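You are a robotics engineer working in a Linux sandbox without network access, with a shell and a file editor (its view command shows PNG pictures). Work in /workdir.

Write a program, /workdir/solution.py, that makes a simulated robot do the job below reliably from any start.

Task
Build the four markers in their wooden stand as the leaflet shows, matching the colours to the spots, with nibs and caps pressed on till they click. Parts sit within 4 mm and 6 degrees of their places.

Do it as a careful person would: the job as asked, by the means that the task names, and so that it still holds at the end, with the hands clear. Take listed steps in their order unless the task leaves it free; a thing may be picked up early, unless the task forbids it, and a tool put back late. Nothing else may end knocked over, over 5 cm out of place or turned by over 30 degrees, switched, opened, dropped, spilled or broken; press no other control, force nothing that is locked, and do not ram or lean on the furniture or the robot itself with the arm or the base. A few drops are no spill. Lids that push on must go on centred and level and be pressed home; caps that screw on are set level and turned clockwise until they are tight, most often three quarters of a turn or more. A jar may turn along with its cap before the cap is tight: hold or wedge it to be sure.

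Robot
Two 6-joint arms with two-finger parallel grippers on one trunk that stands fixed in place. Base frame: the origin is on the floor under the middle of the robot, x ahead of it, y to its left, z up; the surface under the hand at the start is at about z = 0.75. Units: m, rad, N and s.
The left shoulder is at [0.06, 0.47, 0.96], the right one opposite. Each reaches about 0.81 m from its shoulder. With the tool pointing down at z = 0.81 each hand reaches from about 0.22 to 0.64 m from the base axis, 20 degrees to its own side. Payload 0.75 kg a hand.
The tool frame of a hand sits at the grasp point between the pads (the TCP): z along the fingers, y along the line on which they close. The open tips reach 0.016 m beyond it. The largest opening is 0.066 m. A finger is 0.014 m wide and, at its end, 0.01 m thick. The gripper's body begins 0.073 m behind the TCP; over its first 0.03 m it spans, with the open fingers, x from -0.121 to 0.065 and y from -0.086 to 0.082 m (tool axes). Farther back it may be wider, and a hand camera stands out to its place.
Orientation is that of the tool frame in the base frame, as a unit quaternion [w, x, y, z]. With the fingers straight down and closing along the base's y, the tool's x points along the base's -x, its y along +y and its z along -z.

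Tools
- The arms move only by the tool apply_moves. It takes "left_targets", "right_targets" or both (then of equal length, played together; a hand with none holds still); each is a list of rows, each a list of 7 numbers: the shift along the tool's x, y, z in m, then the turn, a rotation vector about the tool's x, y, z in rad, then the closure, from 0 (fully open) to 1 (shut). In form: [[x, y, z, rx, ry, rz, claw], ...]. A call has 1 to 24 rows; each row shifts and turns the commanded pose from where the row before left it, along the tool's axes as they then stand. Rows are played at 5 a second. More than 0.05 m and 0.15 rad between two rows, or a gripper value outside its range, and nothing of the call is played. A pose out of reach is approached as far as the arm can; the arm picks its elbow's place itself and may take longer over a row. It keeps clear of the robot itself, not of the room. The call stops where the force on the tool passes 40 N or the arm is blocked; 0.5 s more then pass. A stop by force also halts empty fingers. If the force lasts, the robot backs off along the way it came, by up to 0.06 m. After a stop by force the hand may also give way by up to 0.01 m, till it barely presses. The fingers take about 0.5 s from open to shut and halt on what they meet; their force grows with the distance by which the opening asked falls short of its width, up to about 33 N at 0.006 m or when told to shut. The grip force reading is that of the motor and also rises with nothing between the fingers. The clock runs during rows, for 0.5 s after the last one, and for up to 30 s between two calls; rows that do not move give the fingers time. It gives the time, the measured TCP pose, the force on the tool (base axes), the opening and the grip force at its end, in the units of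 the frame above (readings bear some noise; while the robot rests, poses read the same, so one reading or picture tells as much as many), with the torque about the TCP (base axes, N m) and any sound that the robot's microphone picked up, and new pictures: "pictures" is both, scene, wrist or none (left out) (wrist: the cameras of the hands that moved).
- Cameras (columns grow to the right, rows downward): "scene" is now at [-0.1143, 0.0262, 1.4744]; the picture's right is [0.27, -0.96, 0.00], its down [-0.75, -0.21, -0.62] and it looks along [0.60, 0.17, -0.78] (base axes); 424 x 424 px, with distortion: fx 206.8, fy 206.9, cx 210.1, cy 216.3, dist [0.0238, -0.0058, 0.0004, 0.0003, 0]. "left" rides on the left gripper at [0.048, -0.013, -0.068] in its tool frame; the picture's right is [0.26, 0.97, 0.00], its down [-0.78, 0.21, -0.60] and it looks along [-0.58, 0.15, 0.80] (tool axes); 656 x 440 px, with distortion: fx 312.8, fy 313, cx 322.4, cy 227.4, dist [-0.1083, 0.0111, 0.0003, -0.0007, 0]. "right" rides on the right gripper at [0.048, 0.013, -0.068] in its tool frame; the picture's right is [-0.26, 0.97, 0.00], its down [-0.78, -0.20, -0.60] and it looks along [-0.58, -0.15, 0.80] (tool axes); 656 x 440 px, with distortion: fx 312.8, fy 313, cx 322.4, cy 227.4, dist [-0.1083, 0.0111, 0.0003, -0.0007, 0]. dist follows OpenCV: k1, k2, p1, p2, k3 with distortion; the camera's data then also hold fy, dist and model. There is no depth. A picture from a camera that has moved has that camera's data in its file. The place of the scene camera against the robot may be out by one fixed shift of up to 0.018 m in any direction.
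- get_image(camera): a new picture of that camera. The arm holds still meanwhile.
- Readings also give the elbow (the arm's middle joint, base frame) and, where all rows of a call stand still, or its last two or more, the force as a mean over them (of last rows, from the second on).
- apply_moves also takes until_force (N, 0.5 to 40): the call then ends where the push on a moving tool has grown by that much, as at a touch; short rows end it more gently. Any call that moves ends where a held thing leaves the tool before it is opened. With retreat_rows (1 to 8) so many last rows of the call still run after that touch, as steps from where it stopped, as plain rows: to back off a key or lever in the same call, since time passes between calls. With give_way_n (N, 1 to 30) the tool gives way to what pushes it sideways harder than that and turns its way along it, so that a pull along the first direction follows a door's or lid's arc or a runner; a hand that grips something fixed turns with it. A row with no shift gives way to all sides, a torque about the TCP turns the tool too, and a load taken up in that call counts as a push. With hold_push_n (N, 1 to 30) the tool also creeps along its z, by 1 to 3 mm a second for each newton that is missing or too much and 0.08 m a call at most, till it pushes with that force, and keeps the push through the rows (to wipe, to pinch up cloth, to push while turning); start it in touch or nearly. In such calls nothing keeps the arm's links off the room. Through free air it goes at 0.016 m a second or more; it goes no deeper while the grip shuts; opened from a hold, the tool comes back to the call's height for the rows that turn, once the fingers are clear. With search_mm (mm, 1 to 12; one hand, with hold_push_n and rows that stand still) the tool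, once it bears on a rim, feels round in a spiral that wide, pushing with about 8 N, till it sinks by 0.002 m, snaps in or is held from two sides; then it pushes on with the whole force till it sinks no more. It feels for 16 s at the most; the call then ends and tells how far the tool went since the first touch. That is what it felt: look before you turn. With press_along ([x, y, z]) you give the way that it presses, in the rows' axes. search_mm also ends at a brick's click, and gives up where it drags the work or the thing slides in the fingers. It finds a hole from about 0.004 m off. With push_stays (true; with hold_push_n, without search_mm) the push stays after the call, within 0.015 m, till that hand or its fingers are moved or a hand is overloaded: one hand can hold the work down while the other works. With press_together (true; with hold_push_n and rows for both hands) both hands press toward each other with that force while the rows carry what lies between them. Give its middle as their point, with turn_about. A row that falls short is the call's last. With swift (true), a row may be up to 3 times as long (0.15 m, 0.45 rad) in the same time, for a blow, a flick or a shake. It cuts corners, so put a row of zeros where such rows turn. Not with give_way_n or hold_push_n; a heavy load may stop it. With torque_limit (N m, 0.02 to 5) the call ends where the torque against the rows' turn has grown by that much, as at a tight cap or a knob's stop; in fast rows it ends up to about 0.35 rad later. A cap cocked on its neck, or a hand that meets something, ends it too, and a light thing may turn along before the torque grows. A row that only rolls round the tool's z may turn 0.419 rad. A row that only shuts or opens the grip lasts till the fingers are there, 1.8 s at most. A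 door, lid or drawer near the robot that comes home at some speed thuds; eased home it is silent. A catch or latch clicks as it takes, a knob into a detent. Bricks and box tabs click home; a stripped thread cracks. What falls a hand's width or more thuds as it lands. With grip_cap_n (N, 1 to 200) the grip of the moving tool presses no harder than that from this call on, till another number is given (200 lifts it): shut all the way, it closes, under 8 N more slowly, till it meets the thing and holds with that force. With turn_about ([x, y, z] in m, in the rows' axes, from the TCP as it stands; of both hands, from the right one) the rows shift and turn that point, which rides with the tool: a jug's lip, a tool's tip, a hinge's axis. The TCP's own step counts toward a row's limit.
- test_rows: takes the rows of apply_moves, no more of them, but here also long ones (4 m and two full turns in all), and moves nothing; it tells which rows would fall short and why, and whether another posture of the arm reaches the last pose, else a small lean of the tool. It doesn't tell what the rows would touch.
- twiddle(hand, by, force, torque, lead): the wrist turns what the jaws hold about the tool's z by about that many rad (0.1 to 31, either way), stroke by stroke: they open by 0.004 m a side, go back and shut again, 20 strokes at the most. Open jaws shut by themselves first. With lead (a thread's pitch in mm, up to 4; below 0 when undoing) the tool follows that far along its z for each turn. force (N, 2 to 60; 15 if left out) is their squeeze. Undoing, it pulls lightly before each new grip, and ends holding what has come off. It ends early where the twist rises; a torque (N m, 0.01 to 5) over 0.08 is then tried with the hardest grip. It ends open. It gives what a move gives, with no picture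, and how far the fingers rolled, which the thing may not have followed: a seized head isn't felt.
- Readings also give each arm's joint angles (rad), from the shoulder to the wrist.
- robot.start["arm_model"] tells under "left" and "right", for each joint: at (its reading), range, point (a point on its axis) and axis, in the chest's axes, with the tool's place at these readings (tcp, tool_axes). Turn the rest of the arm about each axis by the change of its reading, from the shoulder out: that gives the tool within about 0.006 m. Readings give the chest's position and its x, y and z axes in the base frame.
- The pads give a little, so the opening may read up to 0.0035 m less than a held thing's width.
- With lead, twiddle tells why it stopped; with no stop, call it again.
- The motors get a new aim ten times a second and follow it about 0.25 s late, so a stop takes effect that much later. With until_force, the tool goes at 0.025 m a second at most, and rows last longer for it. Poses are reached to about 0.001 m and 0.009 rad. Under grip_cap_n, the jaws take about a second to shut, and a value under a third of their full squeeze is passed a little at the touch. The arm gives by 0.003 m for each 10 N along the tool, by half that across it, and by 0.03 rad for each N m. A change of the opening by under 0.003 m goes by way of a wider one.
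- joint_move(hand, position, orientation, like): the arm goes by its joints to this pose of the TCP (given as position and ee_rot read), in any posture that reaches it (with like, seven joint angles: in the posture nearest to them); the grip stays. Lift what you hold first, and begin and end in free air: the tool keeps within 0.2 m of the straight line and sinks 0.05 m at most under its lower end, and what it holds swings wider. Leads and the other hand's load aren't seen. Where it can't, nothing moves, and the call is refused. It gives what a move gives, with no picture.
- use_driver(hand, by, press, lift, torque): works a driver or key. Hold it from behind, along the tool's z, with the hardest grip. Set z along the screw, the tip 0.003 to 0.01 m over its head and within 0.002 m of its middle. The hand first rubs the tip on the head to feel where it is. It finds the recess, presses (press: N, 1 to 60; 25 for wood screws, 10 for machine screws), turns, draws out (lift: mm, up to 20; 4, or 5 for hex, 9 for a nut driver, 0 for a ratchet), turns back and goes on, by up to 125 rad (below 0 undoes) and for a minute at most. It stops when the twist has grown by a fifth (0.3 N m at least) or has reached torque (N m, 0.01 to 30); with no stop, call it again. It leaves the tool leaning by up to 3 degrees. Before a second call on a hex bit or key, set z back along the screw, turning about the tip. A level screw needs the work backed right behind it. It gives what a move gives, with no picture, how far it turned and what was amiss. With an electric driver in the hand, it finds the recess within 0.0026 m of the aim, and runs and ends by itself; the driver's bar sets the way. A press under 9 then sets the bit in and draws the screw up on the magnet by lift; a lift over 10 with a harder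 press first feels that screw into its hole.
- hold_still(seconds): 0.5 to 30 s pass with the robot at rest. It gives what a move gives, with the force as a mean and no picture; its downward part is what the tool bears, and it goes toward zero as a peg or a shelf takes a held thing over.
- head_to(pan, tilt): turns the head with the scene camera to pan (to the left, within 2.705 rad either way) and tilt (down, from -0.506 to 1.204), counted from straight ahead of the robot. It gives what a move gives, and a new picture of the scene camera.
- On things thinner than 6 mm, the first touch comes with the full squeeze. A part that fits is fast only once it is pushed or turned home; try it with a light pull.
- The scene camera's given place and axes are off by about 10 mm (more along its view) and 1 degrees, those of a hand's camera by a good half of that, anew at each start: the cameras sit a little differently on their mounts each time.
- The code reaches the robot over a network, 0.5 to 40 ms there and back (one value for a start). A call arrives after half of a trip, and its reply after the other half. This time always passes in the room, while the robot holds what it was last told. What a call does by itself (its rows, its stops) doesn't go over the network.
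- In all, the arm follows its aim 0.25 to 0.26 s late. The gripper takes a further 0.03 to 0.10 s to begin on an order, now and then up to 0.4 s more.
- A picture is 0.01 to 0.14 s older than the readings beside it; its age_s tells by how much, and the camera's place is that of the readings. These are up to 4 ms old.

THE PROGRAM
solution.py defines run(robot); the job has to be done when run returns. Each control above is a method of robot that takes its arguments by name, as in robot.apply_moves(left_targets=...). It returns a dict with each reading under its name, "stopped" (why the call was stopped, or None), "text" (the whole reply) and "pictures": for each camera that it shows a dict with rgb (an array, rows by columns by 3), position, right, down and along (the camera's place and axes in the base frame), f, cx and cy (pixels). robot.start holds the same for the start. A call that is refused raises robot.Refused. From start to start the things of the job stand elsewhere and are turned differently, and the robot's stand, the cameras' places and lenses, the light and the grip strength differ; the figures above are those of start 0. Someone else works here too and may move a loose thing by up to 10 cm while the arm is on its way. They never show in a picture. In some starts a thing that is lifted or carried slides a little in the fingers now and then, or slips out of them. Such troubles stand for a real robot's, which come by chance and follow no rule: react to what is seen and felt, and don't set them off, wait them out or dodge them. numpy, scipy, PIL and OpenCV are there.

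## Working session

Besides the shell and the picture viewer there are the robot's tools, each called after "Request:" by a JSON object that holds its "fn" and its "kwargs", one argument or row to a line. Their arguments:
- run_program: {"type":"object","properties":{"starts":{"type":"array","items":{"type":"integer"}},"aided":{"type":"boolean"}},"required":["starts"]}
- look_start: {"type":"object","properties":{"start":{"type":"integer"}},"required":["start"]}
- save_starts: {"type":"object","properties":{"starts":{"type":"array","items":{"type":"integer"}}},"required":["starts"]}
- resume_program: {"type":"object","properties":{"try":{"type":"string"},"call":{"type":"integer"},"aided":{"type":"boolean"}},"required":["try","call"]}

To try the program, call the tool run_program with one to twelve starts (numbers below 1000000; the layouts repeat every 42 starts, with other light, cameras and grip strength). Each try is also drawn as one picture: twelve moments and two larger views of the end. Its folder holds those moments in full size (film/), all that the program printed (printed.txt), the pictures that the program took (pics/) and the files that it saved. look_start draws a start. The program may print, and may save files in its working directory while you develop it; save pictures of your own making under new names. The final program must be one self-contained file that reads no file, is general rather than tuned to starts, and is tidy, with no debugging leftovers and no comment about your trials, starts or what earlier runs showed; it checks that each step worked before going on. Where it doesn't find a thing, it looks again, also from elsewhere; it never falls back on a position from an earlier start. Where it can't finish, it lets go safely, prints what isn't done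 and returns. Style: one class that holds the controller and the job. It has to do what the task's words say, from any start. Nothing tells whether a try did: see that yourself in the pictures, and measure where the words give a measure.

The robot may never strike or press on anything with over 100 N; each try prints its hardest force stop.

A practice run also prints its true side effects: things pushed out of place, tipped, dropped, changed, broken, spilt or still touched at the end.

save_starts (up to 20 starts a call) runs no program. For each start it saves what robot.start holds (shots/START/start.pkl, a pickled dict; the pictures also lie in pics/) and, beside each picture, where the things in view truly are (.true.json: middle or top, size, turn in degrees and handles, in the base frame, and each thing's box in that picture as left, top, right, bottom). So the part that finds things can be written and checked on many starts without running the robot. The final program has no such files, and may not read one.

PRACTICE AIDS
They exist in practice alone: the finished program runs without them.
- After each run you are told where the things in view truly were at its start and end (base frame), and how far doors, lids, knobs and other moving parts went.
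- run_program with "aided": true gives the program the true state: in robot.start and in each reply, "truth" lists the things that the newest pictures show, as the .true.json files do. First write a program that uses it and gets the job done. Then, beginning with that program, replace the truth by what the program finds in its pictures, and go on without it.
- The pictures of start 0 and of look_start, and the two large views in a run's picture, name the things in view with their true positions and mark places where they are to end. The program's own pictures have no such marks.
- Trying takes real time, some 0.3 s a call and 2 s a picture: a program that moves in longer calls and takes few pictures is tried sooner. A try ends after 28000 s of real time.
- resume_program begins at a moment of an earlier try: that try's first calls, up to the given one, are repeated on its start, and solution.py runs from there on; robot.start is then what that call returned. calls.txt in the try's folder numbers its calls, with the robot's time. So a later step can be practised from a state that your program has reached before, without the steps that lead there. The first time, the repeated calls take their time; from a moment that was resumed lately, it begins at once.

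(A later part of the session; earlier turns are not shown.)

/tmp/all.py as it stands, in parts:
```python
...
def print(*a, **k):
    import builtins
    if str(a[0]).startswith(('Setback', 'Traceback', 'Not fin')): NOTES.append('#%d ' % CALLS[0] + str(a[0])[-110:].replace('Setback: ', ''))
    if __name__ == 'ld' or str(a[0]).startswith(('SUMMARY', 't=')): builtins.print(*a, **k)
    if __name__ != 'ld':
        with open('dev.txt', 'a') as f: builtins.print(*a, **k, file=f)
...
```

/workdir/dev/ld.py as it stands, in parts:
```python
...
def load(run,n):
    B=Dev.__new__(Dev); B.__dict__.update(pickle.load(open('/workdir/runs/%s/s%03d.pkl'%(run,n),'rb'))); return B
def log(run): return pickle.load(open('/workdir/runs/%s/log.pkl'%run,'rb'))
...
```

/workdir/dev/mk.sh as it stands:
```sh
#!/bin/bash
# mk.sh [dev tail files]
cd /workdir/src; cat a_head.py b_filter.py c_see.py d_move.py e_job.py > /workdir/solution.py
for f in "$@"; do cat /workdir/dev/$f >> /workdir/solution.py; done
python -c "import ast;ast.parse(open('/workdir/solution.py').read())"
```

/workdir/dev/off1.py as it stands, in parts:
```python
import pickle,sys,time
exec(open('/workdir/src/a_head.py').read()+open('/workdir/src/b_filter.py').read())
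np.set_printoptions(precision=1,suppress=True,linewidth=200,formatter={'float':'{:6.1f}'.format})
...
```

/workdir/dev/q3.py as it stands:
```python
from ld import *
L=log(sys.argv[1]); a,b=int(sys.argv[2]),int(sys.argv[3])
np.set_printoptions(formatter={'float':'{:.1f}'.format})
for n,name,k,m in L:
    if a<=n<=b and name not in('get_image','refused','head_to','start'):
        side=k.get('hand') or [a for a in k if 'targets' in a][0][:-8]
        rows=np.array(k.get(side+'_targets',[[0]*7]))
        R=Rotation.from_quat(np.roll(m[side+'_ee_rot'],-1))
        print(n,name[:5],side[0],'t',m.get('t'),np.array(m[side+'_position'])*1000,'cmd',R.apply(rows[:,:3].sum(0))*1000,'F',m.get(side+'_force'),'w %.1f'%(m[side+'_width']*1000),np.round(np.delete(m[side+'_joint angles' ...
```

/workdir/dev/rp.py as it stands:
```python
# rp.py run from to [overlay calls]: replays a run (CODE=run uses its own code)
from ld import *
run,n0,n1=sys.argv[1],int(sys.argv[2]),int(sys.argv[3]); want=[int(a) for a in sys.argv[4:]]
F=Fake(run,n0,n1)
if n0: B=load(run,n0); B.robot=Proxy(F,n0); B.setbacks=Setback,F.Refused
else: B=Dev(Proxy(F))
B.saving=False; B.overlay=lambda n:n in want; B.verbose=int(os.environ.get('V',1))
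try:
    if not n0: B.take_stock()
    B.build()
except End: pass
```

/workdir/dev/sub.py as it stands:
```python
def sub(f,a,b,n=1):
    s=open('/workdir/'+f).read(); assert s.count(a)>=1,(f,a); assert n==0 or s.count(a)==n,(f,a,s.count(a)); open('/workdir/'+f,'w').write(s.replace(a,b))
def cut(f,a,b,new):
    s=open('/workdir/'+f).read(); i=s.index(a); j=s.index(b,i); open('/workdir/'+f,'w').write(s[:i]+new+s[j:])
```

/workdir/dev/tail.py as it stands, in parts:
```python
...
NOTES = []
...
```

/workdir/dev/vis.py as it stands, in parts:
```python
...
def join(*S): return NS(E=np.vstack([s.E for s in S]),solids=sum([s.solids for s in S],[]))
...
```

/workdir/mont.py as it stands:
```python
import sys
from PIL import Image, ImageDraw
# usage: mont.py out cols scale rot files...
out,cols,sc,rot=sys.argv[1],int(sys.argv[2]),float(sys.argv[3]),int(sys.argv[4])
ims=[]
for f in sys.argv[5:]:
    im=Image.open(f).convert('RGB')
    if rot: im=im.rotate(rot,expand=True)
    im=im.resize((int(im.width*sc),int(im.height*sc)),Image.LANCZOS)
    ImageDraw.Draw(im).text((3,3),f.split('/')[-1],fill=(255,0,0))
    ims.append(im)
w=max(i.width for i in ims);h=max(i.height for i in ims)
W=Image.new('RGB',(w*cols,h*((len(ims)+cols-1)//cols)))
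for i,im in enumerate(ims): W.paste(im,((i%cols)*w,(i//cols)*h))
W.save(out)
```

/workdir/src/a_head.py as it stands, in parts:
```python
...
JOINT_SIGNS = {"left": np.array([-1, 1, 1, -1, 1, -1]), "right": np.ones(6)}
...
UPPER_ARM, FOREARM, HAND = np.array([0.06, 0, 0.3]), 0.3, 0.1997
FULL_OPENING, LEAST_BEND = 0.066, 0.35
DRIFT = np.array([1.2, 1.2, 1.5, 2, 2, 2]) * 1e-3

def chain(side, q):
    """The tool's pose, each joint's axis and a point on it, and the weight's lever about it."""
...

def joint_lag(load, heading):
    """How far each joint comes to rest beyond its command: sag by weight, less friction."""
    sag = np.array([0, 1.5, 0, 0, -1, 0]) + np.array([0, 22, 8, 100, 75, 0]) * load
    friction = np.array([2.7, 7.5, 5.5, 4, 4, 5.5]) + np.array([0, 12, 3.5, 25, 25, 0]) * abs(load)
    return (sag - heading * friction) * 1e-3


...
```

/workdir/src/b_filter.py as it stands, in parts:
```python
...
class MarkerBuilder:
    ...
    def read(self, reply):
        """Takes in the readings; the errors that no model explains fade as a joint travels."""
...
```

View /workdir/runs/023_start141/film.png

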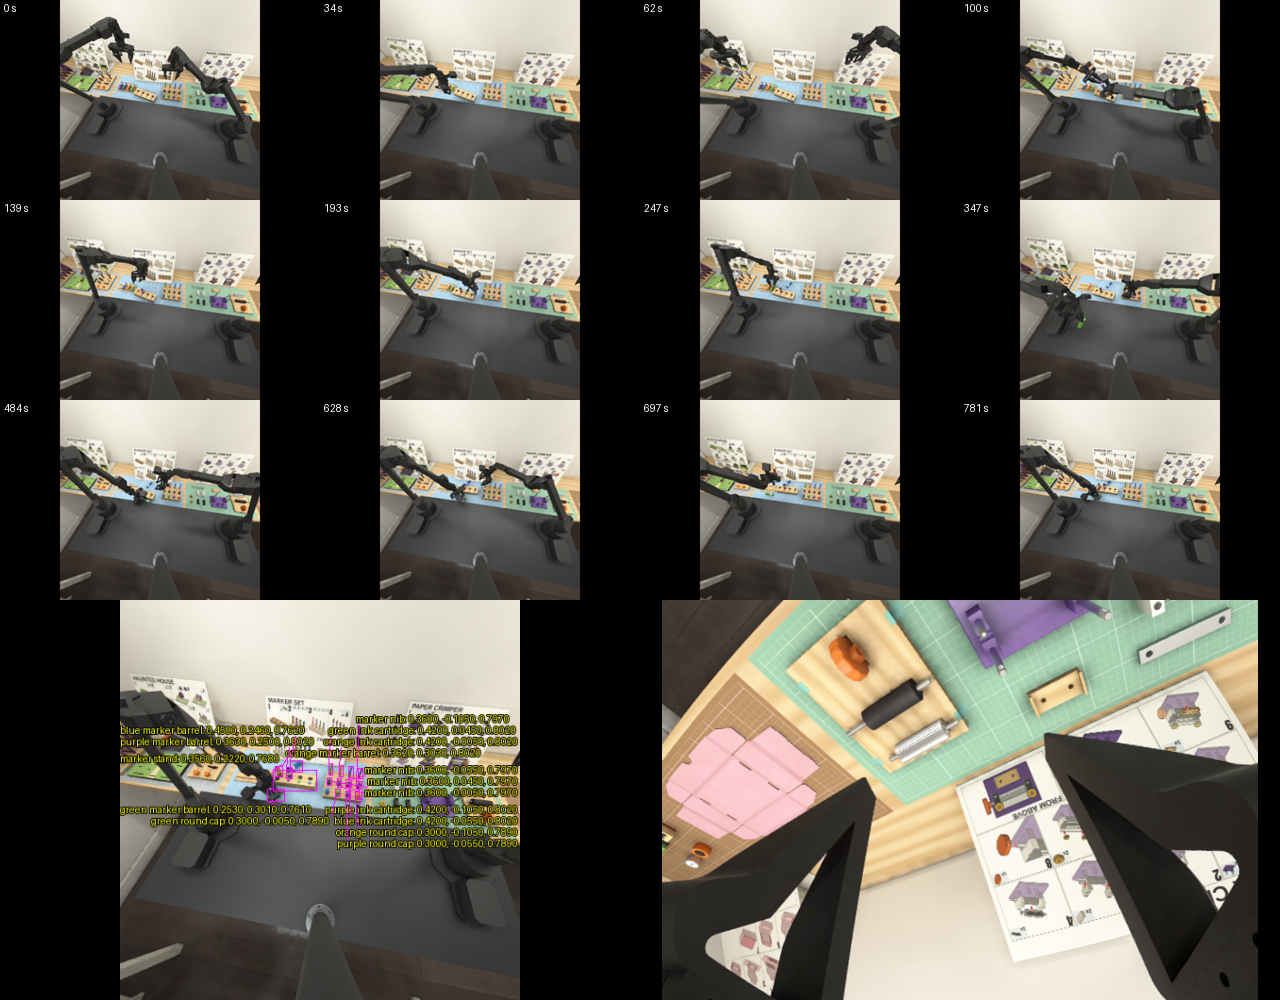

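```bash
cd /workdir; cut -c1-170 runs/023_start141/dev.txt | head -17; python dev/q3.py 023_start141 48 66;  python dev/q3.py 023_start141 108 126; python - <<'E'
import sys
sys.path.insert(0,'/workdir/dev')
from ld import *
for e in log('023_start141'):
    if e[1]=='refused' and e[0]<126: print(e[0],{k:np.round(v,2).tolist() if k!='hand' else v for k,v in e[2].items() if 'targets' not in k})
    if e[0] in (111,113,119) and e[1]!='refused': print(e[3]['text'][-500:])
E
```

```text
 #6 look r jump[-12.4 0.5 6.5] RY S? n12 miss []  
 #9 look r jump[-2.5 0.9 -0.2] RY S? n12 miss []  
 #13 look r jump[-2.1 -0.6 -0.6] RY SY n12 miss []  stan e[-17.2 6.6 -0.0] z0 t0
 #19 look l jump[0.0 0.0 0.0] R? S? n0 miss []  stan e[-17.2 6.6 -0.0] z0 t0
 #22 look l jump[2.2 5.4 -1.4] R? SY n6 miss []  stan e[-0.7 4.0 -0.1] z0 t0
 #27 look l jump[4.3 -0.3 2.6] R? SY n2 miss []  stan e[1.6 2.8 -0.2] z0 t0
 #32 look l jump[-1.8 1.6 -1.2] RY SY n0 miss []  stan e[-0.0 2.1 -0.2] z0 t0
 #36 look l jump[1.0 -0.9 0.8] R? SY n0 miss []  stan e[-0.7 1.7 -0.2] z0 t0
 #39 look l jump[-1.6 -0.5 0.4] RY S? n11 miss []  stan e[-1.0 1.1 -0.2] z0 t0
 #45 look r jump[-0.3 -0.2 0.8] RY SY n6 miss []  stan e[-1.0 1.2 -0.2] z0 t0
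MOVE #45 pubarr left tilt 60 h 75 drop 0 hole 1 merit 1.00 t=54
 #51 look l jump[0.9 -0.2 -0.1] R? S? n2 miss ['orbarr'] pubarr e[-0.4 1.8 -0.8] z-19 t90 sh0.82 stan e[-1.2 1.2 -0.2] z0 t0
 #53 look l jump[-0.2 0.0 0.0] R? S? n2 miss ['orbarr', 'grbarr'] pubarr e[-0.3 1.9 -1.0] z-19 t90 sh0.76 stan e[-1.1 1.2 -0.2] z0 t0
 #57 look l jump[0.1 0.1 0.2] R? S? n1 miss ['orbarr', 'grbarr'] pubarr e[-1.1 2.0 16.6] z10 t66 sh0.0 stan e[-1.1 1.1 -0.2] z0 t0
 #65 look l jump[0.5 -0.4 0.5] RY SY n7 miss ['pubarr'] pubarr e[4.0 18.5 -0.7] z59 t23 sh0.53 stan e[-0.9 1.2 -0.1] z0 t0
 #66 look r jump[-1.5 0.8 0.2] R? SY n4 miss [] pubarr e[-0.4 1.6 0.1] z59 t23 sh0.81 stan e[-0.7 1.3 -0.1] z0 t0
Setback: the purple barrel or its seat has shifted
48 joint l t 65.6 [395.9 518.5 880.8] cmd [0.0 0.0 0.0] F [-12.7, -1.3, -0.1] w 66.0 [-0.14, 0.43, 1.68, 0.0, 1.55, -0.04] 1  
49 apply l t 67.5 [397.1 516.9 822.4] cmd [-2.2 -2.0 -60.3] F [0.9, -0.1, 3.7] w 66.0 [-0.14, 0.54, 1.72, 0.01, 1.4, -0.05] 7  
50 apply l t 68.8 [397.1 517.6 813.8] cmd [0.2 1.7 -9.6] F [1.4, 1.0, 4.0] w 35.8 [-0.14, 0.56, 1.72, 0.0, 1.38, -0.04] 4  
52 apply l t 71.0 [397.2 518.0 792.5] cmd [-1.3 0.1 -20.2] F [4.1, 1.2, 3.5] w 35.8 [-0.13, 0.6, 1.72, -0.01, 1.33, -0.02] 4  
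54 apply l t 73.2 [395.9 517.9 782.1] cmd [-0.2 0.1 -12.7] F [4.6, 1.4, 3.6] w 35.8 [-0.12, 0.62, 1.73, -0.04, 1.29, 0.02] 5  
55 apply l t 74.3 [396.2 517.7 781.4] cmd [-0.0 -0.0 0.0] F [-0.4, 0.5, 5.4] w 19.1 [-0.12, 0.62, 1.73, -0.04, 1.29, 0.02] 2  
56 apply l t 77.7 [395.4 517.0 829.0] cmd [10.2 0.4 61.5] F [-3.2, 0.4, -7.9] w 19.1 [-0.12, 0.52, 1.72, -0.04, 1.4, 0.0] 14  
58 apply l t 81.5 [395.6 518.3 1032.3] cmd [-1.7 0.8 203.1] F [-1.2, -0.8, -8.4] w 19.1 [-0.12, 0.26, 1.4, -0.04, 1.98, -0.04] 12  
59 joint l t 83.0 [355.9 368.7 1019.6] cmd [0.0 0.0 0.0] F [7.4, -0.1, 2.6] w 19.1 [0.01, 0.05, 1.78, 0.52, 1.69, -1.03] 1  
60 joint l t 84.4 [307.7 259.8 1036.3] cmd [0.0 0.0 0.0] F [12.2, -0.1, -0.2] w 19.1 [0.14, -0.13, 2.16, 1.08, 1.42, -2.04] 1  
61 apply l t 87.2 [308.7 260.5 887.0] cmd [4.6 3.9 -157.5] F [3.3, 0.7, 4.5] w 19.1 [0.14, 0.23, 2.34, 1.23, 1.18, -2.54] 11  
62 joint r t 89.0 [505.5 -256.9 1026.1] cmd [0.0 0.0 0.0] F [-10.6, -7.2, -2.9] w 65.9 [0.55, 0.19, 1.52, -0.3, 1.03, 0.45] 1  
63 joint r t 90.7 [210.3 184.2 882.1] cmd [0.0 0.0 0.0] F [-1.8, -18.4, 2.7] w 65.9 [1.45, 0.86, 0.99, -0.57, 0.72, 0.9] 1  
64 apply r t 91.6 [210.0 185.8 881.2] cmd [0.0 -0.0 0.0] F [-1.5, -17.7, 1.5] w 65.9 [1.45, 0.86, 0.99, -0.57, 0.72, 0.9] 2  
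108 apply l t 153.4 [396.4 474.3 832.0] cmd [6.0 0.2 61.4] F [-2.9, 0.1, -7.3] w 19.1 [-0.02, 0.51, 1.73, 0.02, 1.41, -0.03] 11  
110 apply l t 155.8 [397.8 474.0 912.3] cmd [0.6 0.0 81.6] F [-0.5, -0.5, -8.0] w 19.1 [-0.02, 0.38, 1.65, 0.02, 1.63, -0.03] 7  
111 joint l t 157.4 [429.0 202.7 911.1] cmd [0.0 0.0 0.0] F [11.7, -5.8, -1.9] w 19.1 [0.45, 0.25, 1.86, 0.6, 0.8, -0.33] 1  
112 apply l t 159.4 [377.7 83.0 950.5] cmd [-56.8 -119.6 47.6] F [9.9, -9.6, -3.8] w 19.1 [0.87, 0.13, 2.07, 0.81, 0.04, -0.32] 7  
113 apply l t 160.3 [375.7 84.0 951.8] cmd [-78.1 89.3 -6.8] F [10.6, -8.5, -4.1] w 19.1 [0.88, 0.13, 2.07, 0.77, 0.04, -0.27] 7  
114 joint r t 161.9 [414.9 -278.8 993.5] cmd [0.0 0.0 0.0] F [-10.0, -4.0, -1.6] w 65.9 [0.36, -0.07, 1.96, 0.37, 0.89, -0.56] 1  
115 joint r t 163.4 [255.8 7.5 894.1] cmd [0.0 0.0 0.0] F [-5.0, -9.4, 1.8] w 65.9 [1.07, 0.34, 1.86, 0.78, 0.42, -1.13] 1  
116 apply r t 164.3 [254.9 6.8 894.7] cmd [0.0 -0.0 -0.0] F [-3.8, -9.8, 1.7] w 65.9 [1.07, 0.34, 1.86, 0.77, 0.42, -1.12] 2  
119 apply l t 170.0 [358.8 62.8 883.5] cmd [-19.3 -11.7 -72.1] F [7.8, -7.8, -6.1] w 19.1 [0.93, 0.3, 2.1, 3.05, 0.17, -2.52] 19  
122 apply l t 172.3 [357.4 73.2 872.7] cmd [-224.7 -148.6 -21.0] F [4.6, -5.1, -5.3] w 19.1 [0.92, 0.3, 2.1, 3.08, 0.09, -2.49] 24  
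123 apply l t 173.0 [354.0 73.4 871.3] cmd [-41.7 42.6 26.8] F [2.4, -4.8, -4.3] w 19.1 [0.92, 0.3, 2.1, 2.88, 0.08, -2.29] 24  
124 apply l t 173.9 [355.4 75.7 874.2] cmd [-9.7 16.5 40.9] F [6.8, -9.9, -6.0] w 19.1 [0.92, 0.29, 2.1, 3.0, 0.07, -2.41] 13  
126 apply l t 175.5 [361.5 79.8 875.1] cmd [140.6 229.5 -138.1] F [6.4, -9.5, -4.3] w 19.1 [0.91, 0.29, 2.1, 3.06, 0.08, -2.52] 24  
7, 0.805, -0.332]
left_elbow: [0.1764, 0.4134, 1.2378]
right_position: [0.3013, -0.5656, 1.0599]
right_ee_rot: [0.107, 0.169, 0.979, -0.039]
right_force: [3.8, -1.0, 0.6]
right_ft_torque: [-0.05, 0.06, -0.05]
right_width: 0.0659
right_grasp_force: 0.0
right_joint angles: [-0.353, -0.476, 0.0, 2.042, -0.037, 1.353, -0.009]
right_elbow: [-0.0197, -0.4421, 1.2553]
chest position: [0.0001, -0.0001, 0.9599]
chest axes: [[1.0, 0.0, 0.0], [0.0, 1.0, 0.0], [0.0, 0.0, 1.0]]
head pan, tilt: [0.166, 1.054]
111 {'hand': 'left', 'position': [0.37, 0.08, 0.97], 'orientation': [0.36, 0.16, 0.87, -0.29], 'like': [0.92, 0.09, 0.0, 2.11, 1.2, -0.05, -0.68]}
112 {'hand': 'left', 'position': [0.27, 0.16, 0.95], 'orientation': [0.47, 0.09, 0.87, -0.07], 'like': [1.39, -0.03, 0.0, 2.33, 1.78, -0.9, -1.0]}
t_position: [0.3012, -0.5656, 1.0599]
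right_ee_rot: [0.107, 0.169, 0.979, -0.039]
right_force: [3.6, -0.3, 0.0]
right_ft_torque: [-0.04, 0.0, 0.0]
right_width: 0.0659
right_grasp_force: 0.1
right_joint angles: [-0.353, -0.476, 0.0, 2.044, -0.037, 1.353, -0.009]
right_elbow: [-0.0197, -0.4421, 1.2553]
left joints allow a turn about the tool's z of: [3.84, -3.84]
chest position: [0.0001, -0.0001, 0.9599]
chest axes: [[1.0, 0.0, 0.0], [0.0, 1.0, 0.0], [0.0, 0.0, 1.0]]
head pan, tilt: [0.166, 1.054]
ht_position: [0.2559, 0.0093, 0.896]
right_ee_rot: [0.248, -0.662, 0.667, 0.232]
right_force: [-2.8, -6.6, 1.5]
right_ft_torque: [-0.03, 0.12, 0.08]
right_width: 0.0659
right_grasp_force: 0.0
right_joint angles: [1.072, 0.337, 0.0, 1.855, 0.771, 0.422, -1.122]
right_elbow: [0.1338, -0.3334, 1.2226]
left joints allow a turn about the tool's z of: [0.524, -5.585]
chest position: [0.0001, -0.0001, 0.9599]
chest axes: [[1.0, 0.0, 0.0], [0.0, 1.0, 0.0], [0.0, 0.0, 1.0]]
head pan, tilt: [0.166, 1.054]
125 {}
```

```bash
cd /workdir; cat > dev/q8.py <<'E'
from ld import *
f=lambda q:'['+' '.join('%5.2f'%x for x in q)+']'
ok=[]
for run in sys.argv[1:]:
    prev=None
    for n,name,k,m in log(run):
        if run.endswith('141') and n>112: break
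        if 'like' in k:
            s=k['hand']; q0=np.delete(prev[s+'_joint angles'],2)*JOINT_SIGNS[s]; q1=np.delete(k['like'],2)*JOINT_SIGNS[s]
            P=np.array([chain(s,q).T[:3,3] for q in np.linspace(q0,q1,21)])
            sink=min(P[0,2],P[-1,2])-P[:,2].min(); dev=norm(P-np.linspace(P[0],P[-1],21),axis=1).max()
            if name=='refused': print(run[-3:],n,s[0],f(q0),f(q1),'sink %.0f dev %.0f'%(sink*1e3,dev*1e3),P[0]*1e3,P[-1]*1e3,m[:20])
            else:
                ok.append((sink,dev,q0[4]*q1[4]<0,abs(q1[4])))
                q2=np.delete(m[s+'_joint angles'],2)*JOINT_SIGNS[s]
                if q0[4]*q1[4]<0 or abs(q2-q1).max()>.1: print('   OK',run[-3:],n,s[0],f(q0),f(q1),f(q2-q1))
        if name!='refused' and 'left_width' in m: prev=m
ok=np.array(ok); print(len(ok),ok.max(0)*1000,ok[:,3].min())
E
python dev/q8.py 022_start128 022_start132 023_start174 023_start165 023_start164 023_start141
```

```text
128 54 l [-0.58  0.58  1.48 -0.98  0.32  0.86] [-0.86  0.49  1.66 -1.52 -0.47  1.27] sink 0 dev 22 [558.0 81.0 913.3] [515.8 74.6 939.6] it found no way ther
   OK 128 95 l [-0.85  0.54  1.64 -1.65 -0.47  1.40] [-0.61  0.57  1.47 -1.09  0.31  0.89] [-0.00  0.01  0.02 -0.00 -0.00  0.00]
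128 109 l [-0.73  0.43  1.75 -0.92  0.21  0.67] [-1.02  0.26  2.02 -1.46 -0.59  1.10] sink 0 dev 23 [463.3 62.0 903.8] [412.2 103.4 939.7] it found no way ther
   OK 128 132 l [-1.02  0.26  2.00 -1.54 -0.58  1.21] [-0.75  0.42  1.62 -1.04  0.29  0.75] [-0.00  0.01  0.02  0.01 -0.00 -0.01]
128 181 l [-0.71  0.52  1.47 -1.11  0.34  0.79] [-0.94  0.32  1.82 -1.60 -0.53  1.32] sink 0 dev 25 [503.3 11.1 966.0] [466.4 89.6 966.8] it found no way ther
   OK 128 260 l [-0.52  0.34  2.17  0.14 -0.38 -0.02] [-0.53  0.38  1.89  0.08  0.19  0.05] [ 0.00  0.00  0.01  0.00 -0.00  0.00]
   OK 128 408 r [ 0.88  0.59  1.46  0.74  0.03 -0.57] [ 0.74  0.35  1.87  1.53 -0.43 -1.21] [ 0.00  0.05 -0.00  0.01  0.01 -0.01]
128 418 r [ 0.74  0.45  1.89  1.35 -0.43 -1.00] [ 0.83  0.84  0.81  0.36  0.51 -0.42] sink 0 dev 58 [516.7 -163.8 883.7] [525.3 91.5 985.5] it found no way ther
   OK 128 681 r [ 0.72  0.32  1.86  0.21  0.11 -0.34] [ 0.73  0.20  2.38 -0.10 -0.56  0.10] [ 0.00  0.04 -0.01  0.00  0.02 -0.00]
   OK 128 692 r [ 0.73  0.13  2.36 -0.15 -0.44  0.14] [ 0.74  0.54  1.53  0.23  0.03 -0.27] [ 0.00  0.00  0.02 -0.10 -0.00  0.10]
132 152 l [-0.65  0.57  1.50 -1.03  0.29  0.70] [-0.90  0.37  1.86 -1.49 -0.55  1.13] sink 0 dev 22 [530.7 50.7 916.3] [479.0 109.9 940.6] it found no way ther
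   OK 132 178 l [-0.89  0.43  1.86 -1.43 -0.54  1.07] [-0.70  0.58  1.46 -1.00  0.27  0.60] [-0.00  0.00  0.02 -0.01 -0.01  0.01]
132 192 l [-0.68  0.64  1.32 -0.89  0.27  0.55] [-0.85  0.47  1.71 -1.26 -0.60  0.99] sink 0 dev 20 [555.8 17.2 944.1] [529.9 96.5 966.0] it found no way ther
   OK 132 212 l [-0.85  0.58  1.72 -1.14 -0.63  0.84] [-0.24  0.02  1.88 -0.59  0.37  0.47] [-0.00  0.04 -0.00  0.00 -0.00 -0.00]
   OK 132 307 r [ 0.80  0.95  0.83  0.49  0.45 -0.56] [ 0.56  0.63  1.35 -0.33  0.01  0.17] [ 0.00  0.05 -0.01  0.18  0.01 -0.18]
   OK 132 308 r [ 0.56  0.68  1.35 -0.15  0.02 -0.01] [ 0.33  0.38  1.87 -1.14 -0.42  0.89] [ 0.00  0.05 -0.01 -0.01  0.01  0.01]
132 318 r [ 0.33  0.49  1.88 -0.99 -0.44  0.72] [ 0.52  0.71  1.29 -0.18  0.03  0.00] sink 0 dev 25 [569.4 -221.0 884.4] [660.7 -124.2 935.4] it found no way ther
174 55 l [-0.54  0.78  1.20 -1.11  0.37  0.91] [-0.77  0.67  1.42 -1.67 -0.43  1.40] sink 0 dev 24 [615.0 62.1 903.8] [581.8 77.7 912.9] it found no way ther
   OK 174 79 l [-0.77  0.67  1.40 -1.85 -0.44  1.60] [-0.56  0.73  1.18 -1.27  0.38  1.01] [-0.00  0.01  0.01  0.01 -0.00 -0.00]
174 93 l [-0.65  0.56  1.52 -0.99  0.30  0.67] [-0.89  0.35  1.88 -1.45 -0.53  1.10] sink 0 dev 22 [524.7 52.6 913.4] [476.4 111.4 941.6] it found no way ther
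   OK 174 116 l [-0.89  0.42  1.89 -1.37 -0.53  1.02] [-0.66  0.55  1.51 -0.96  0.26  0.56] [-0.00  0.01  0.02 -0.02 -0.01  0.02]
174 130 l [-0.56  0.80  1.05 -1.14  0.33  0.86] [-0.73  0.73  1.19 -1.67 -0.43  1.49] sink 0 dev 21 [638.0 37.8 962.6] [632.4 66.8 976.7] it found no way ther
   OK 174 152 l [-0.73  0.83  1.20 -1.50 -0.44  1.30] [-0.60  0.85  1.01 -1.05  0.34  0.75] [-0.00  0.01  0.01  0.00 -0.01 -0.00]
174 166 l [-0.68  0.64  1.34 -0.85  0.28  0.50] [-0.85  0.46  1.72 -1.24 -0.59  0.95] sink 0 dev 21 [551.3 20.3 940.0] [527.7 97.1 965.5] it found no way ther
   OK 174 186 l [-0.85  0.57  1.74 -1.11 -0.62  0.80] [-0.23  0.01  1.89 -0.57  0.38  0.45] [-0.00  0.03  0.00 -0.01 -0.01  0.01]
   OK 174 273 r [ 0.81  0.93  0.86  0.47  0.42 -0.55] [ 0.56  0.62  1.37 -0.34 -0.00  0.18] [ 0.00  0.05 -0.01  0.12  0.01 -0.12]
   OK 174 274 r [ 0.57  0.68  1.36 -0.22  0.01  0.06] [ 0.33  0.38  1.87 -1.14 -0.41  0.90] [ 0.00  0.05 -0.01 -0.01  0.01  0.00]
174 284 r [ 0.33  0.48  1.88 -1.01 -0.44  0.74] [ 0.53  0.70  1.30 -0.21  0.03  0.03] sink 0 dev 25 [569.0 -221.8 885.8] [659.2 -123.1 937.7] it found no way ther
   OK 174 421 l [-0.51  0.04  2.42 -0.01 -0.28  0.04] [-0.53  0.43  1.73 -0.33  0.04  0.40] [-0.00  0.00  0.02  0.16 -0.00 -0.16]
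   OK 174 683 r [ 0.70  0.44  1.64 -0.14  0.17  0.12] [ 0.61  0.28  2.21 -0.28 -0.46  0.18] [ 0.00  0.04 -0.01 -0.01  0.01  0.01]
   OK 174 694 r [ 0.61  0.23  2.20 -0.35 -0.36  0.26] [ 0.67  0.59  1.44  0.12  0.07 -0.21] [-0.00  0.01  0.02 -0.07 -0.00  0.07]
165 55 l [-0.24  0.71  1.45  0.82  0.02 -0.48] [-0.23  0.58  1.76  1.37 -0.88 -0.75] sink 0 dev 28 [697.7 314.8 872.1] [555.5 200.7 902.4] it found no way ther
   OK 165 80 l [-0.28  0.62  1.50  0.92 -0.05 -0.62] [-0.34  0.67  1.22  0.43  0.79 -0.44] [ 0.00  0.01  0.02  0.01 -0.01  0.00]
   OK 165 94 l [-0.47  0.25  1.97 -0.02  0.06 -0.01] [-0.51 -0.01  2.57  0.04 -0.83  0.07] [-0.00  0.03 -0.01 -0.01  0.01  0.00]
   OK 165 118 l [-0.43  0.14  2.21 -0.13 -0.06  0.69] [-0.34  0.25  1.84 -0.38  0.74  1.40] [-0.00  0.01  0.01  0.00 -0.00  0.00]
   OK 165 400 r [ 0.52  0.70  1.10 -0.24  0.41 -0.27] [ 0.40  0.64  1.30 -1.02 -0.23  0.46] [ 0.00  0.05 -0.00 -0.00  0.01  0.00]
165 411 r [ 0.43  0.78  1.22 -1.04 -0.40  0.57] [ 0.56  0.87  0.94 -0.31  0.05  0.01] sink 0 dev 17 [677.8 -114.1 961.6] [696.4 -70.9 984.9] it found no way ther
   OK 165 472 l [-0.98  0.25  2.14  0.54  0.12 -0.69] [-0.82  0.39  1.98 -0.14 -0.20  0.20] [-0.00  0.00  0.01  0.03  0.01 -0.03]
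   OK 165 483 l [-0.82  0.32  1.98 -0.31 -0.11  0.37] [-0.65  0.79  1.10  0.04  0.28  0.05] [-0.00  0.01  0.02 -0.01 -0.01  0.02]
   OK 165 540 l [-0.98  0.25  2.14  0.53  0.11 -0.67] [-0.82  0.39  1.98 -0.14 -0.21  0.21] [-0.00  0.01  0.01  0.02  0.01 -0.02]
165 550 l [-0.82  0.39  2.00 -0.10 -0.20  0.17] [-0.69  0.61  1.33  0.80  0.38 -0.87] sink 0 dev 30 [428.2 78.2 878.6] [600.7 94.3 948.8] it found no way ther
   OK 165 605 l [-0.97  0.24  2.14  0.46  0.11 -0.60] [-0.82  0.39  1.98 -0.13 -0.21  0.20] [-0.00  0.00  0.01 -0.01  0.01  0.01]
   OK 165 616 l [-0.82  0.39  1.99 -0.18 -0.19  0.24] [-0.72  0.43  1.79  0.48  0.03 -0.46] [ 0.00  0.01  0.01 -0.30 -0.00  0.30]
   OK 165 674 l [-0.98  0.24  2.14  0.51  0.12 -0.66] [-0.82  0.39  1.99 -0.14 -0.21  0.21] [ 0.00  0.00  0.01  0.04  0.01 -0.03]
   OK 165 685 l [-0.83  0.39  2.01 -0.14 -0.21  0.20] [-0.69  0.32  1.90  0.67 -0.02 -0.64] [-0.01  0.04  0.01 -0.20 -0.00  0.20]
   OK 165 686 l [-0.70  0.36  1.92  0.47 -0.03 -0.44] [-0.56  0.30  1.81  1.47  0.16 -1.48] [-0.00  0.04  0.01 -0.03 -0.00  0.03]
   OK 164 57 l [-0.77  0.70  1.32  0.24  0.27 -0.31] [-0.91  0.56  1.70  0.36 -0.54 -0.22] [ 0.00  0.05 -0.00  0.01  0.01 -0.01]
   OK 164 80 l [-0.92  0.74  1.70  0.31 -0.68 -0.14] [-0.28  0.09  1.88  0.18  0.37 -0.02] [-0.00  0.04 -0.00  0.00  0.00 -0.00]
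   OK 164 130 l [-0.60  0.73  1.28  0.02  0.66 -0.33] [-0.63  0.48  1.89 -0.02 -0.28 -0.14] [ 0.00  0.05 -0.00 -0.01  0.01  0.01]
   OK 164 157 l [-0.72  0.30  2.11  0.18 -0.19 -0.62] [-0.79  0.38  1.71  0.41  0.71 -1.28] [ 0.00  0.01  0.01 -0.00 -0.00  0.00]
   OK 164 202 l [-0.53  0.81  1.09  0.02  0.67 -0.11] [-0.78  0.84  1.21  0.03 -0.26  0.04] [ 0.00  0.01 -0.00 -0.00  0.01  0.00]
   OK 164 226 l [-0.78  0.85  1.21  0.04 -0.25  0.03] [-0.64  0.86  0.98  0.01  0.52 -0.10] [-0.00  0.01  0.02  0.00 -0.01  0.00]
   OK 164 240 l [-0.57  0.72  1.27 -0.01  0.75 -0.13] [-0.78  0.49  1.76  0.02 -0.34  0.05] [ 0.00  0.04 -0.00 -0.00  0.02 -0.00]
   OK 164 258 l [-0.78  0.64  1.76  0.05 -0.42  0.02] [-0.21  0.04  1.91  0.05  0.50  0.05] [-0.00  0.04 -0.00 -0.00 -0.00  0.01]
   OK 164 631 r [ 0.84  0.75  1.03 -0.02  0.62  0.04] [ 0.50  0.39  1.62 -0.75 -0.04  0.51] [ 0.01  0.05 -0.00  0.11  0.01 -0.12]
   OK 164 644 r [ 0.48  0.43  1.68 -1.29 -0.07  1.15] [ 0.80  0.71  1.16 -1.02  0.55  1.26] [-0.00  0.01  0.01  0.02 -0.00 -0.02]
141 111 l [-0.45  0.25  1.86 -0.60  0.81  0.33] [-0.92  0.09  2.11 -1.20 -0.05  0.68] sink 0 dev 29 [429.0 202.4 911.3] [366.9 82.9 966.6] it found no way ther
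141 112 l [-0.87  0.13  2.07 -0.81  0.04  0.32] [-1.39 -0.03  2.33 -1.78 -0.90  1.00] sink 0 dev 41 [377.3 84.1 950.6] [271.3 158.2 954.2] it found no way ther
850 [17.8 137.1 1000.0 2056.5] 0.004488408849431573
```

```bash
cd /workdir; cat > /tmp/e3.py <<'E'
import sys; sys.path.insert(0,'/workdir/dev')
from sub import *
sub('src/a_head.py','def joint_lag(','''def route(start, end):
    """Joint waypoints, none far from the last. The forearm rolls only while the wrist is bent."""
    def bent(q, sign):
        return np.r_[q[:4], sign * max(sign * q[4], WRIST_BEND), q[5]]

    last = np.copysign(1, end[4])
    first = last if abs(start[4]) < WRIST_BEND else np.sign(start[4])
    stops = [start, bent(start, first), bent(end, last), end]
    if first != last:
        middle = start + (end - start) * start[4] / (start[4] - end[4])
        stops[2:2] = [bent(middle, first), bent(middle, last)]
    return [q for a, b in zip(stops, stops[1:]) if abs(b - a).max() > 1e-6
            for q in np.linspace(a, b, 2 + int(abs(b - a).max() / 1.1))[1:]] or [end]


def joint_lag(''')
sub('src/a_head.py','FULL_OPENING, LEAST_BEND = 0.066, 0.35\n','FULL_OPENING, LEAST_BEND, WRIST_BEND = 0.066, 0.35, 0.25\n')
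E
python /tmp/e3.py; cat > dev/x3.py <<'E'
RESUME=None
CASES=[('l',[-0.58,0.58,1.48,-0.98,0.32,0.86],[-0.86,0.49,1.66,-1.52,-0.47,1.27]),
('l',[-0.73,0.43,1.75,-0.92,0.21,0.67],[-1.02,0.26,2.02,-1.46,-0.59,1.10]),
('l',[-0.68,0.64,1.32,-0.89,0.27,0.55],[-0.85,0.47,1.71,-1.26,-0.60,0.99]),
('l',[-0.24,0.71,1.45,0.82,0.02,-0.48],[-0.23,0.58,1.76,1.37,-0.88,-0.75]),
('l',[-0.82,0.39,2.00,-0.10,-0.20,0.17],[-0.69,0.61,1.33,0.80,0.38,-0.87]),
('l',[-0.02,0.38,1.65,0.02,1.63,-0.03],[-1.39,-0.03,2.33,-1.78,-0.90,1.00]),
('l',[-0.02,0.38,1.65,0.02,1.63,-0.03],[-1.39,-0.03,2.33,1.36,0.90,-2.14]),
('l',[-0.02,0.38,1.65,0.02,1.63,-0.03],[0.3,0,1.65,0.02,1.63,-0.03]),
('r',[0.74,0.45,1.89,1.35,-0.43,-1.00],[0.83,0.84,0.81,0.36,0.51,-0.42]),
('r',[0.33,0.49,1.88,-0.99,-0.44,0.72],[0.52,0.71,1.29,-0.18,0.03,0.00]),
('r',[0.43,0.78,1.22,-1.04,-0.40,0.57],[0.56,0.87,0.94,-0.31,0.05,0.01])]
def main(B):
    f=lambda q:'['+' '.join('%5.2f'%x for x in q)+']'
    def jm(arm,q):
        T=chain(arm.side,q).T
        try: r=B.robot.joint_move(hand=arm.side,position=T[:3,3].tolist(),orientation=np.roll(Rotation.from_matrix(T[:3,:3]).as_quat(),1).tolist(),like=np.insert(q*JOINT_SIGNS[arm.side],2,0).tolist())
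        except B.robot.Refused: return 'R'
        B.read(r); return '.' if abs(arm.q-q).max()<.1 else 'x'
    for s,a,b in CASES:
        arm=B.arms[s=='r']; a=np.array(a); b=np.array(b); a[1]-=.15; b[1]-=.15
        out=[]
        for tgt in (a,b,a): out.append(''.join(jm(arm,q) for q in route(arm.q,tgt)))
        out.append('direct '+jm(arm,b)); 
        NOTES[:]=[]; print('t=',s,out)
E
dev/mk.sh tail.py x3.py
```

```text
(no output)
```

Request:
{"fn": "run_program", "kwargs": {
  "starts": [174],
  "aided": true
}}

```text
start 174: the program ran to its end; ended at 142 s after 107 calls; force stops 0; side effects: none; picture: runs/024_start174/film.png
truly, at the start (base frame, m): marker stand middle [0.561, 0.089, 0.768], turned 165.0 degrees; orange marker barrel middle [0.51, 0.328, 0.775], turned -83.0 degrees; orange ink cartridge middle [0.57, -0.105, 0.802], turned -90.0 degrees; purple marker barrel middle [0.512, 0.425, 0.775], turned -90.0 degrees; purple ink cartridge middle [0.57, -0.205, 0.802], turned -90.0 degrees; green marker barrel middle [0.512, 0.275, 0.775], turned -90.0 degrees; green ink cartridge middle [0.57, -0.055, 0.802], turned -90.0 degrees; blue marker barrel middle [0.512, 0.375, 0.775], turned -90.0 degrees; blue ink cartridge middle [0.57, -0.155, 0.802], turned -90.0 degrees; marker nib middle [0.51, -0.055, 0.797], turned -90.0 degrees; orange round cap middle [0.45, -0.205, 0.789], turned -90.0 degrees; marker nib middle [0.51, -0.105, 0.797], turned -90.0 degrees; purple round cap middle [0.45, -0.155, 0.789], turned -90.0 degrees; marker nib middle [0.51, -0.155, 0.797], turned -90.0 degrees; green round cap middle [0.45, -0.105, 0.789], turned -90.0 degrees; marker nib middle [0.51, -0.205, 0.797], turned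 -90.0 degrees
truly, at the end (base frame, m): marker stand middle [0.561, 0.089, 0.768], turned 165.0 degrees; orange marker barrel middle [0.51, 0.328, 0.775], turned -83.0 degrees; orange ink cartridge middle [0.57, -0.105, 0.802], turned -90.0 degrees; purple marker barrel middle [0.512, 0.425, 0.775], turned -90.0 degrees; purple ink cartridge middle [0.57, -0.205, 0.802], turned -90.0 degrees; green marker barrel middle [0.512, 0.275, 0.775], turned -90.0 degrees; green ink cartridge middle [0.57, -0.055, 0.802], turned -90.0 degrees; blue marker barrel middle [0.512, 0.375, 0.775], turned -90.0 degrees; blue ink cartridge middle [0.57, -0.155, 0.802], turned -90.0 degrees; marker nib middle [0.51, -0.055, 0.797], turned -90.0 degrees; orange round cap middle [0.45, -0.205, 0.789], turned -90.0 degrees; marker nib middle [0.51, -0.105, 0.797], turned -90.0 degrees; purple round cap middle [0.45, -0.155, 0.789], turned -90.0 degrees; marker nib middle [0.51, -0.155, 0.797], turned -90.0 degrees; green round cap middle [0.45, -0.105, 0.789], turned -90.0 degrees; marker nib middle [0.51, -0.205, 0.797], turned -90.0 degrees
t= l ['..', '...', '...', 'direct .']
t= l ['....', '..', '....', 'direct .']
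t= l ['...', '...', '...', 'direct .']
t= l ['.....', '..', '....', 'direct .']
t= l ['...', '..', '....', 'direct .']
t= l ['..', '....', '....', 'direct .']
t= l ['....', '..', '..', 'direct .']
t= l ['..', '.', '.', 'direct .']
t= r ['....', '...', '...', 'direct .']
t= r ['...', '....', '..', 'direct x']
t= r ['..', '....', '..', 'direct .']
SUMMARY []
t=142 calls=107 cpu=1
```

```bash
cd /workdir; sed -n 52,58p runs/023_start174/calls.txt | cut -c1-250; cat > dev/x3.py <<'E'
RESUME=None
def run(robot):
    L=pickle.load(open('/workdir/runs/023_start174/log.pkl','rb'))
    k=[e[2] for e in L if e[1]=='refused'][0]
    B=MarkerBuilder(robot); arm=B.arms[0]
    f=lambda q:'['+' '.join('%5.2f'%x for x in q)+']'
    def jm(q):
        T=chain(arm.side,q).T
        try: r=robot.joint_move(hand=arm.side,position=T[:3,3].tolist(),orientation=np.roll(Rotation.from_matrix(T[:3,:3]).as_quat(),1).tolist(),like=np.insert(q*JOINT_SIGNS[arm.side],2,0).tolist())
        except robot.Refused as e: return 'R'
        B.read(r); return '.' if abs(arm.q-q).max()<.1 else 'x'
    b=np.delete(k['like'],2)*JOINT_SIGNS['left']; a=arm.q.copy()
    print('t=',f(a),f(b),jm(b))
    rng=np.random.default_rng(0)
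    for i in range(6):
        o=[''.join(jm(q) for q in route(arm.q,a))]
        d=rng.normal(0,.02,6)*(i>0)
        o.append('direct '+jm(b+d))
        o.append(''.join(jm(q) for q in route(arm.q,a)))
        o.append('route '+''.join(jm(q) for q in route(arm.q,b+d)))
        print('t=',o)
E
dev/mk.sh tail.py x3.py
```

```text
52 68.1 s get_image
53 70.0 s apply_moves
54 71.7 s joint_move
55 73.3 s joint_move
56 75.5 s apply_moves
57 76.8 s apply_moves
58 78.2 s joint_move
```

Request:
{"fn": "resume_program", "kwargs": {
  "try": "023_start174",
  "call": 55,
  "aided": true
}}

```text
start 174: the program ran to its end; ended at 115 s after 47 calls; force stops 0; side effects: refill purple barrel is still touched; picture: runs/025_start174/film.png
truly, at the start (base frame, m): marker stand middle [0.561, 0.089, 0.768], turned 165.0 degrees; orange marker barrel middle [0.51, 0.328, 0.775], turned -83.0 degrees; orange ink cartridge middle [0.57, -0.105, 0.802], turned -90.0 degrees; purple marker barrel middle [0.512, 0.425, 0.775], turned -90.0 degrees; purple ink cartridge middle [0.57, -0.205, 0.802], turned -90.0 degrees; green marker barrel middle [0.512, 0.275, 0.775], turned -90.0 degrees; green ink cartridge middle [0.57, -0.055, 0.802], turned -90.0 degrees; blue marker barrel middle [0.512, 0.375, 0.775], turned -90.0 degrees; blue ink cartridge middle [0.57, -0.155, 0.802], turned -90.0 degrees; marker nib middle [0.51, -0.055, 0.797], turned -90.0 degrees; orange round cap middle [0.45, -0.205, 0.789], turned -90.0 degrees; marker nib middle [0.51, -0.105, 0.797], turned -90.0 degrees; purple round cap middle [0.45, -0.155, 0.789], turned -90.0 degrees; marker nib middle [0.51, -0.155, 0.797], turned -90.0 degrees; green round cap middle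 [0.45, -0.105, 0.789], turned -90.0 degrees; marker nib middle [0.51, -0.205, 0.797], turned -90.0 degrees
truly, at the end (base frame, m): marker stand middle [0.561, 0.089, 0.768], turned 165.0 degrees; orange marker barrel middle [0.51, 0.328, 0.775], turned -83.0 degrees; orange ink cartridge middle [0.57, -0.105, 0.802], turned -90.0 degrees; purple ink cartridge middle [0.57, -0.205, 0.802], turned -90.0 degrees; green marker barrel middle [0.512, 0.275, 0.775], turned -90.0 degrees; green ink cartridge middle [0.57, -0.055, 0.802], turned -90.0 degrees; blue marker barrel middle [0.512, 0.375, 0.775], turned -90.0 degrees; blue ink cartridge middle [0.57, -0.155, 0.802], turned -90.0 degrees; marker nib middle [0.51, -0.055, 0.797], turned -90.0 degrees; orange round cap middle [0.45, -0.205, 0.789], turned -90.0 degrees; marker nib middle [0.51, -0.105, 0.797], turned -90.0 degrees; purple round cap middle [0.45, -0.155, 0.789], turned -90.0 degrees; marker nib middle [0.51, -0.155, 0.797], turned -90.0 degrees; green round cap middle [0.45, -0.105, 0.789], turned -90.0 degrees; marker nib middle [0.51, -0.205, 0.797], turned -90.0 degrees; blue round cap middle [0.45, -0.055, 0.789], turned -90.0 degrees
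t= [-0.54  0.78  1.20 -1.11  0.37  0.90] [-0.77  0.67  1.42 -1.67 -0.43  1.40] R
t= ['.', 'direct R', '.', 'route ...']
t= ['...', 'direct R', '.', 'route ...']
t= ['...', 'direct R', '.', 'route ...']
t= ['...', 'direct R', '.', 'route ...']
t= ['...', 'direct R', '.', 'route ...']
t= ['...', 'direct R', '.', 'route ...']
```

```bash
cd /workdir; grep -c "out of reach" runs/02[23]*/dev.txt; CODE=023_start141 V=1 python dev/rp.py 023_start141 45 66 53 57 65 66 | cut -c1-150; python mont.py /tmp/m.jpg 2 0.6 0 /tmp/o053.jpg /tmp/o057.jpg /tmp/o065.jpg /tmp/o066.jpg
```

```text
runs/022_start128/dev.txt:0
runs/022_start132/dev.txt:0
runs/023_start141/dev.txt:90
runs/023_start164/dev.txt:0
runs/023_start165/dev.txt:0
runs/023_start174/dev.txt:0
MOVE #45 pubarr left tilt 60 h 75 drop 0 hole 1 merit 1.00 t=0
 #51 look l jump[0.9 -0.2 -0.1] R? S? n2 miss ['orbarr'] pubarr e[-0.4 1.8 -0.8] z-19 t90 sh0.82 stan e[-1.2 1.2 -0.2] z0 t0
 #53 look l jump[-0.2 0.0 0.0] R? S? n2 miss ['orbarr', 'grbarr'] pubarr e[-0.3 1.9 -1.0] z-19 t90 sh0.76 stan e[-1.1 1.2 -0.2] z0 t0
 #57 look l jump[0.1 0.1 0.2] R? S? n1 miss ['orbarr', 'grbarr'] pubarr e[-1.1 2.0 16.6] z10 t66 sh0.0 stan e[-1.1 1.1 -0.2] z0 t0
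 #65 look l jump[0.5 -0.4 0.5] RY SY n7 miss ['pubarr'] pubarr e[4.0 18.5 -0.7] z59 t23 sh0.53 stan e[-0.9 1.2 -0.1] z0 t0
 #66 look r jump[-1.5 0.8 0.2] R? SY n4 miss [] pubarr e[-0.4 1.6 0.1] z59 t23 sh0.81 stan e[-0.7 1.3 -0.1] z0 t0
Setback: the purple barrel or its seat has shifted
REGROUP #66
```

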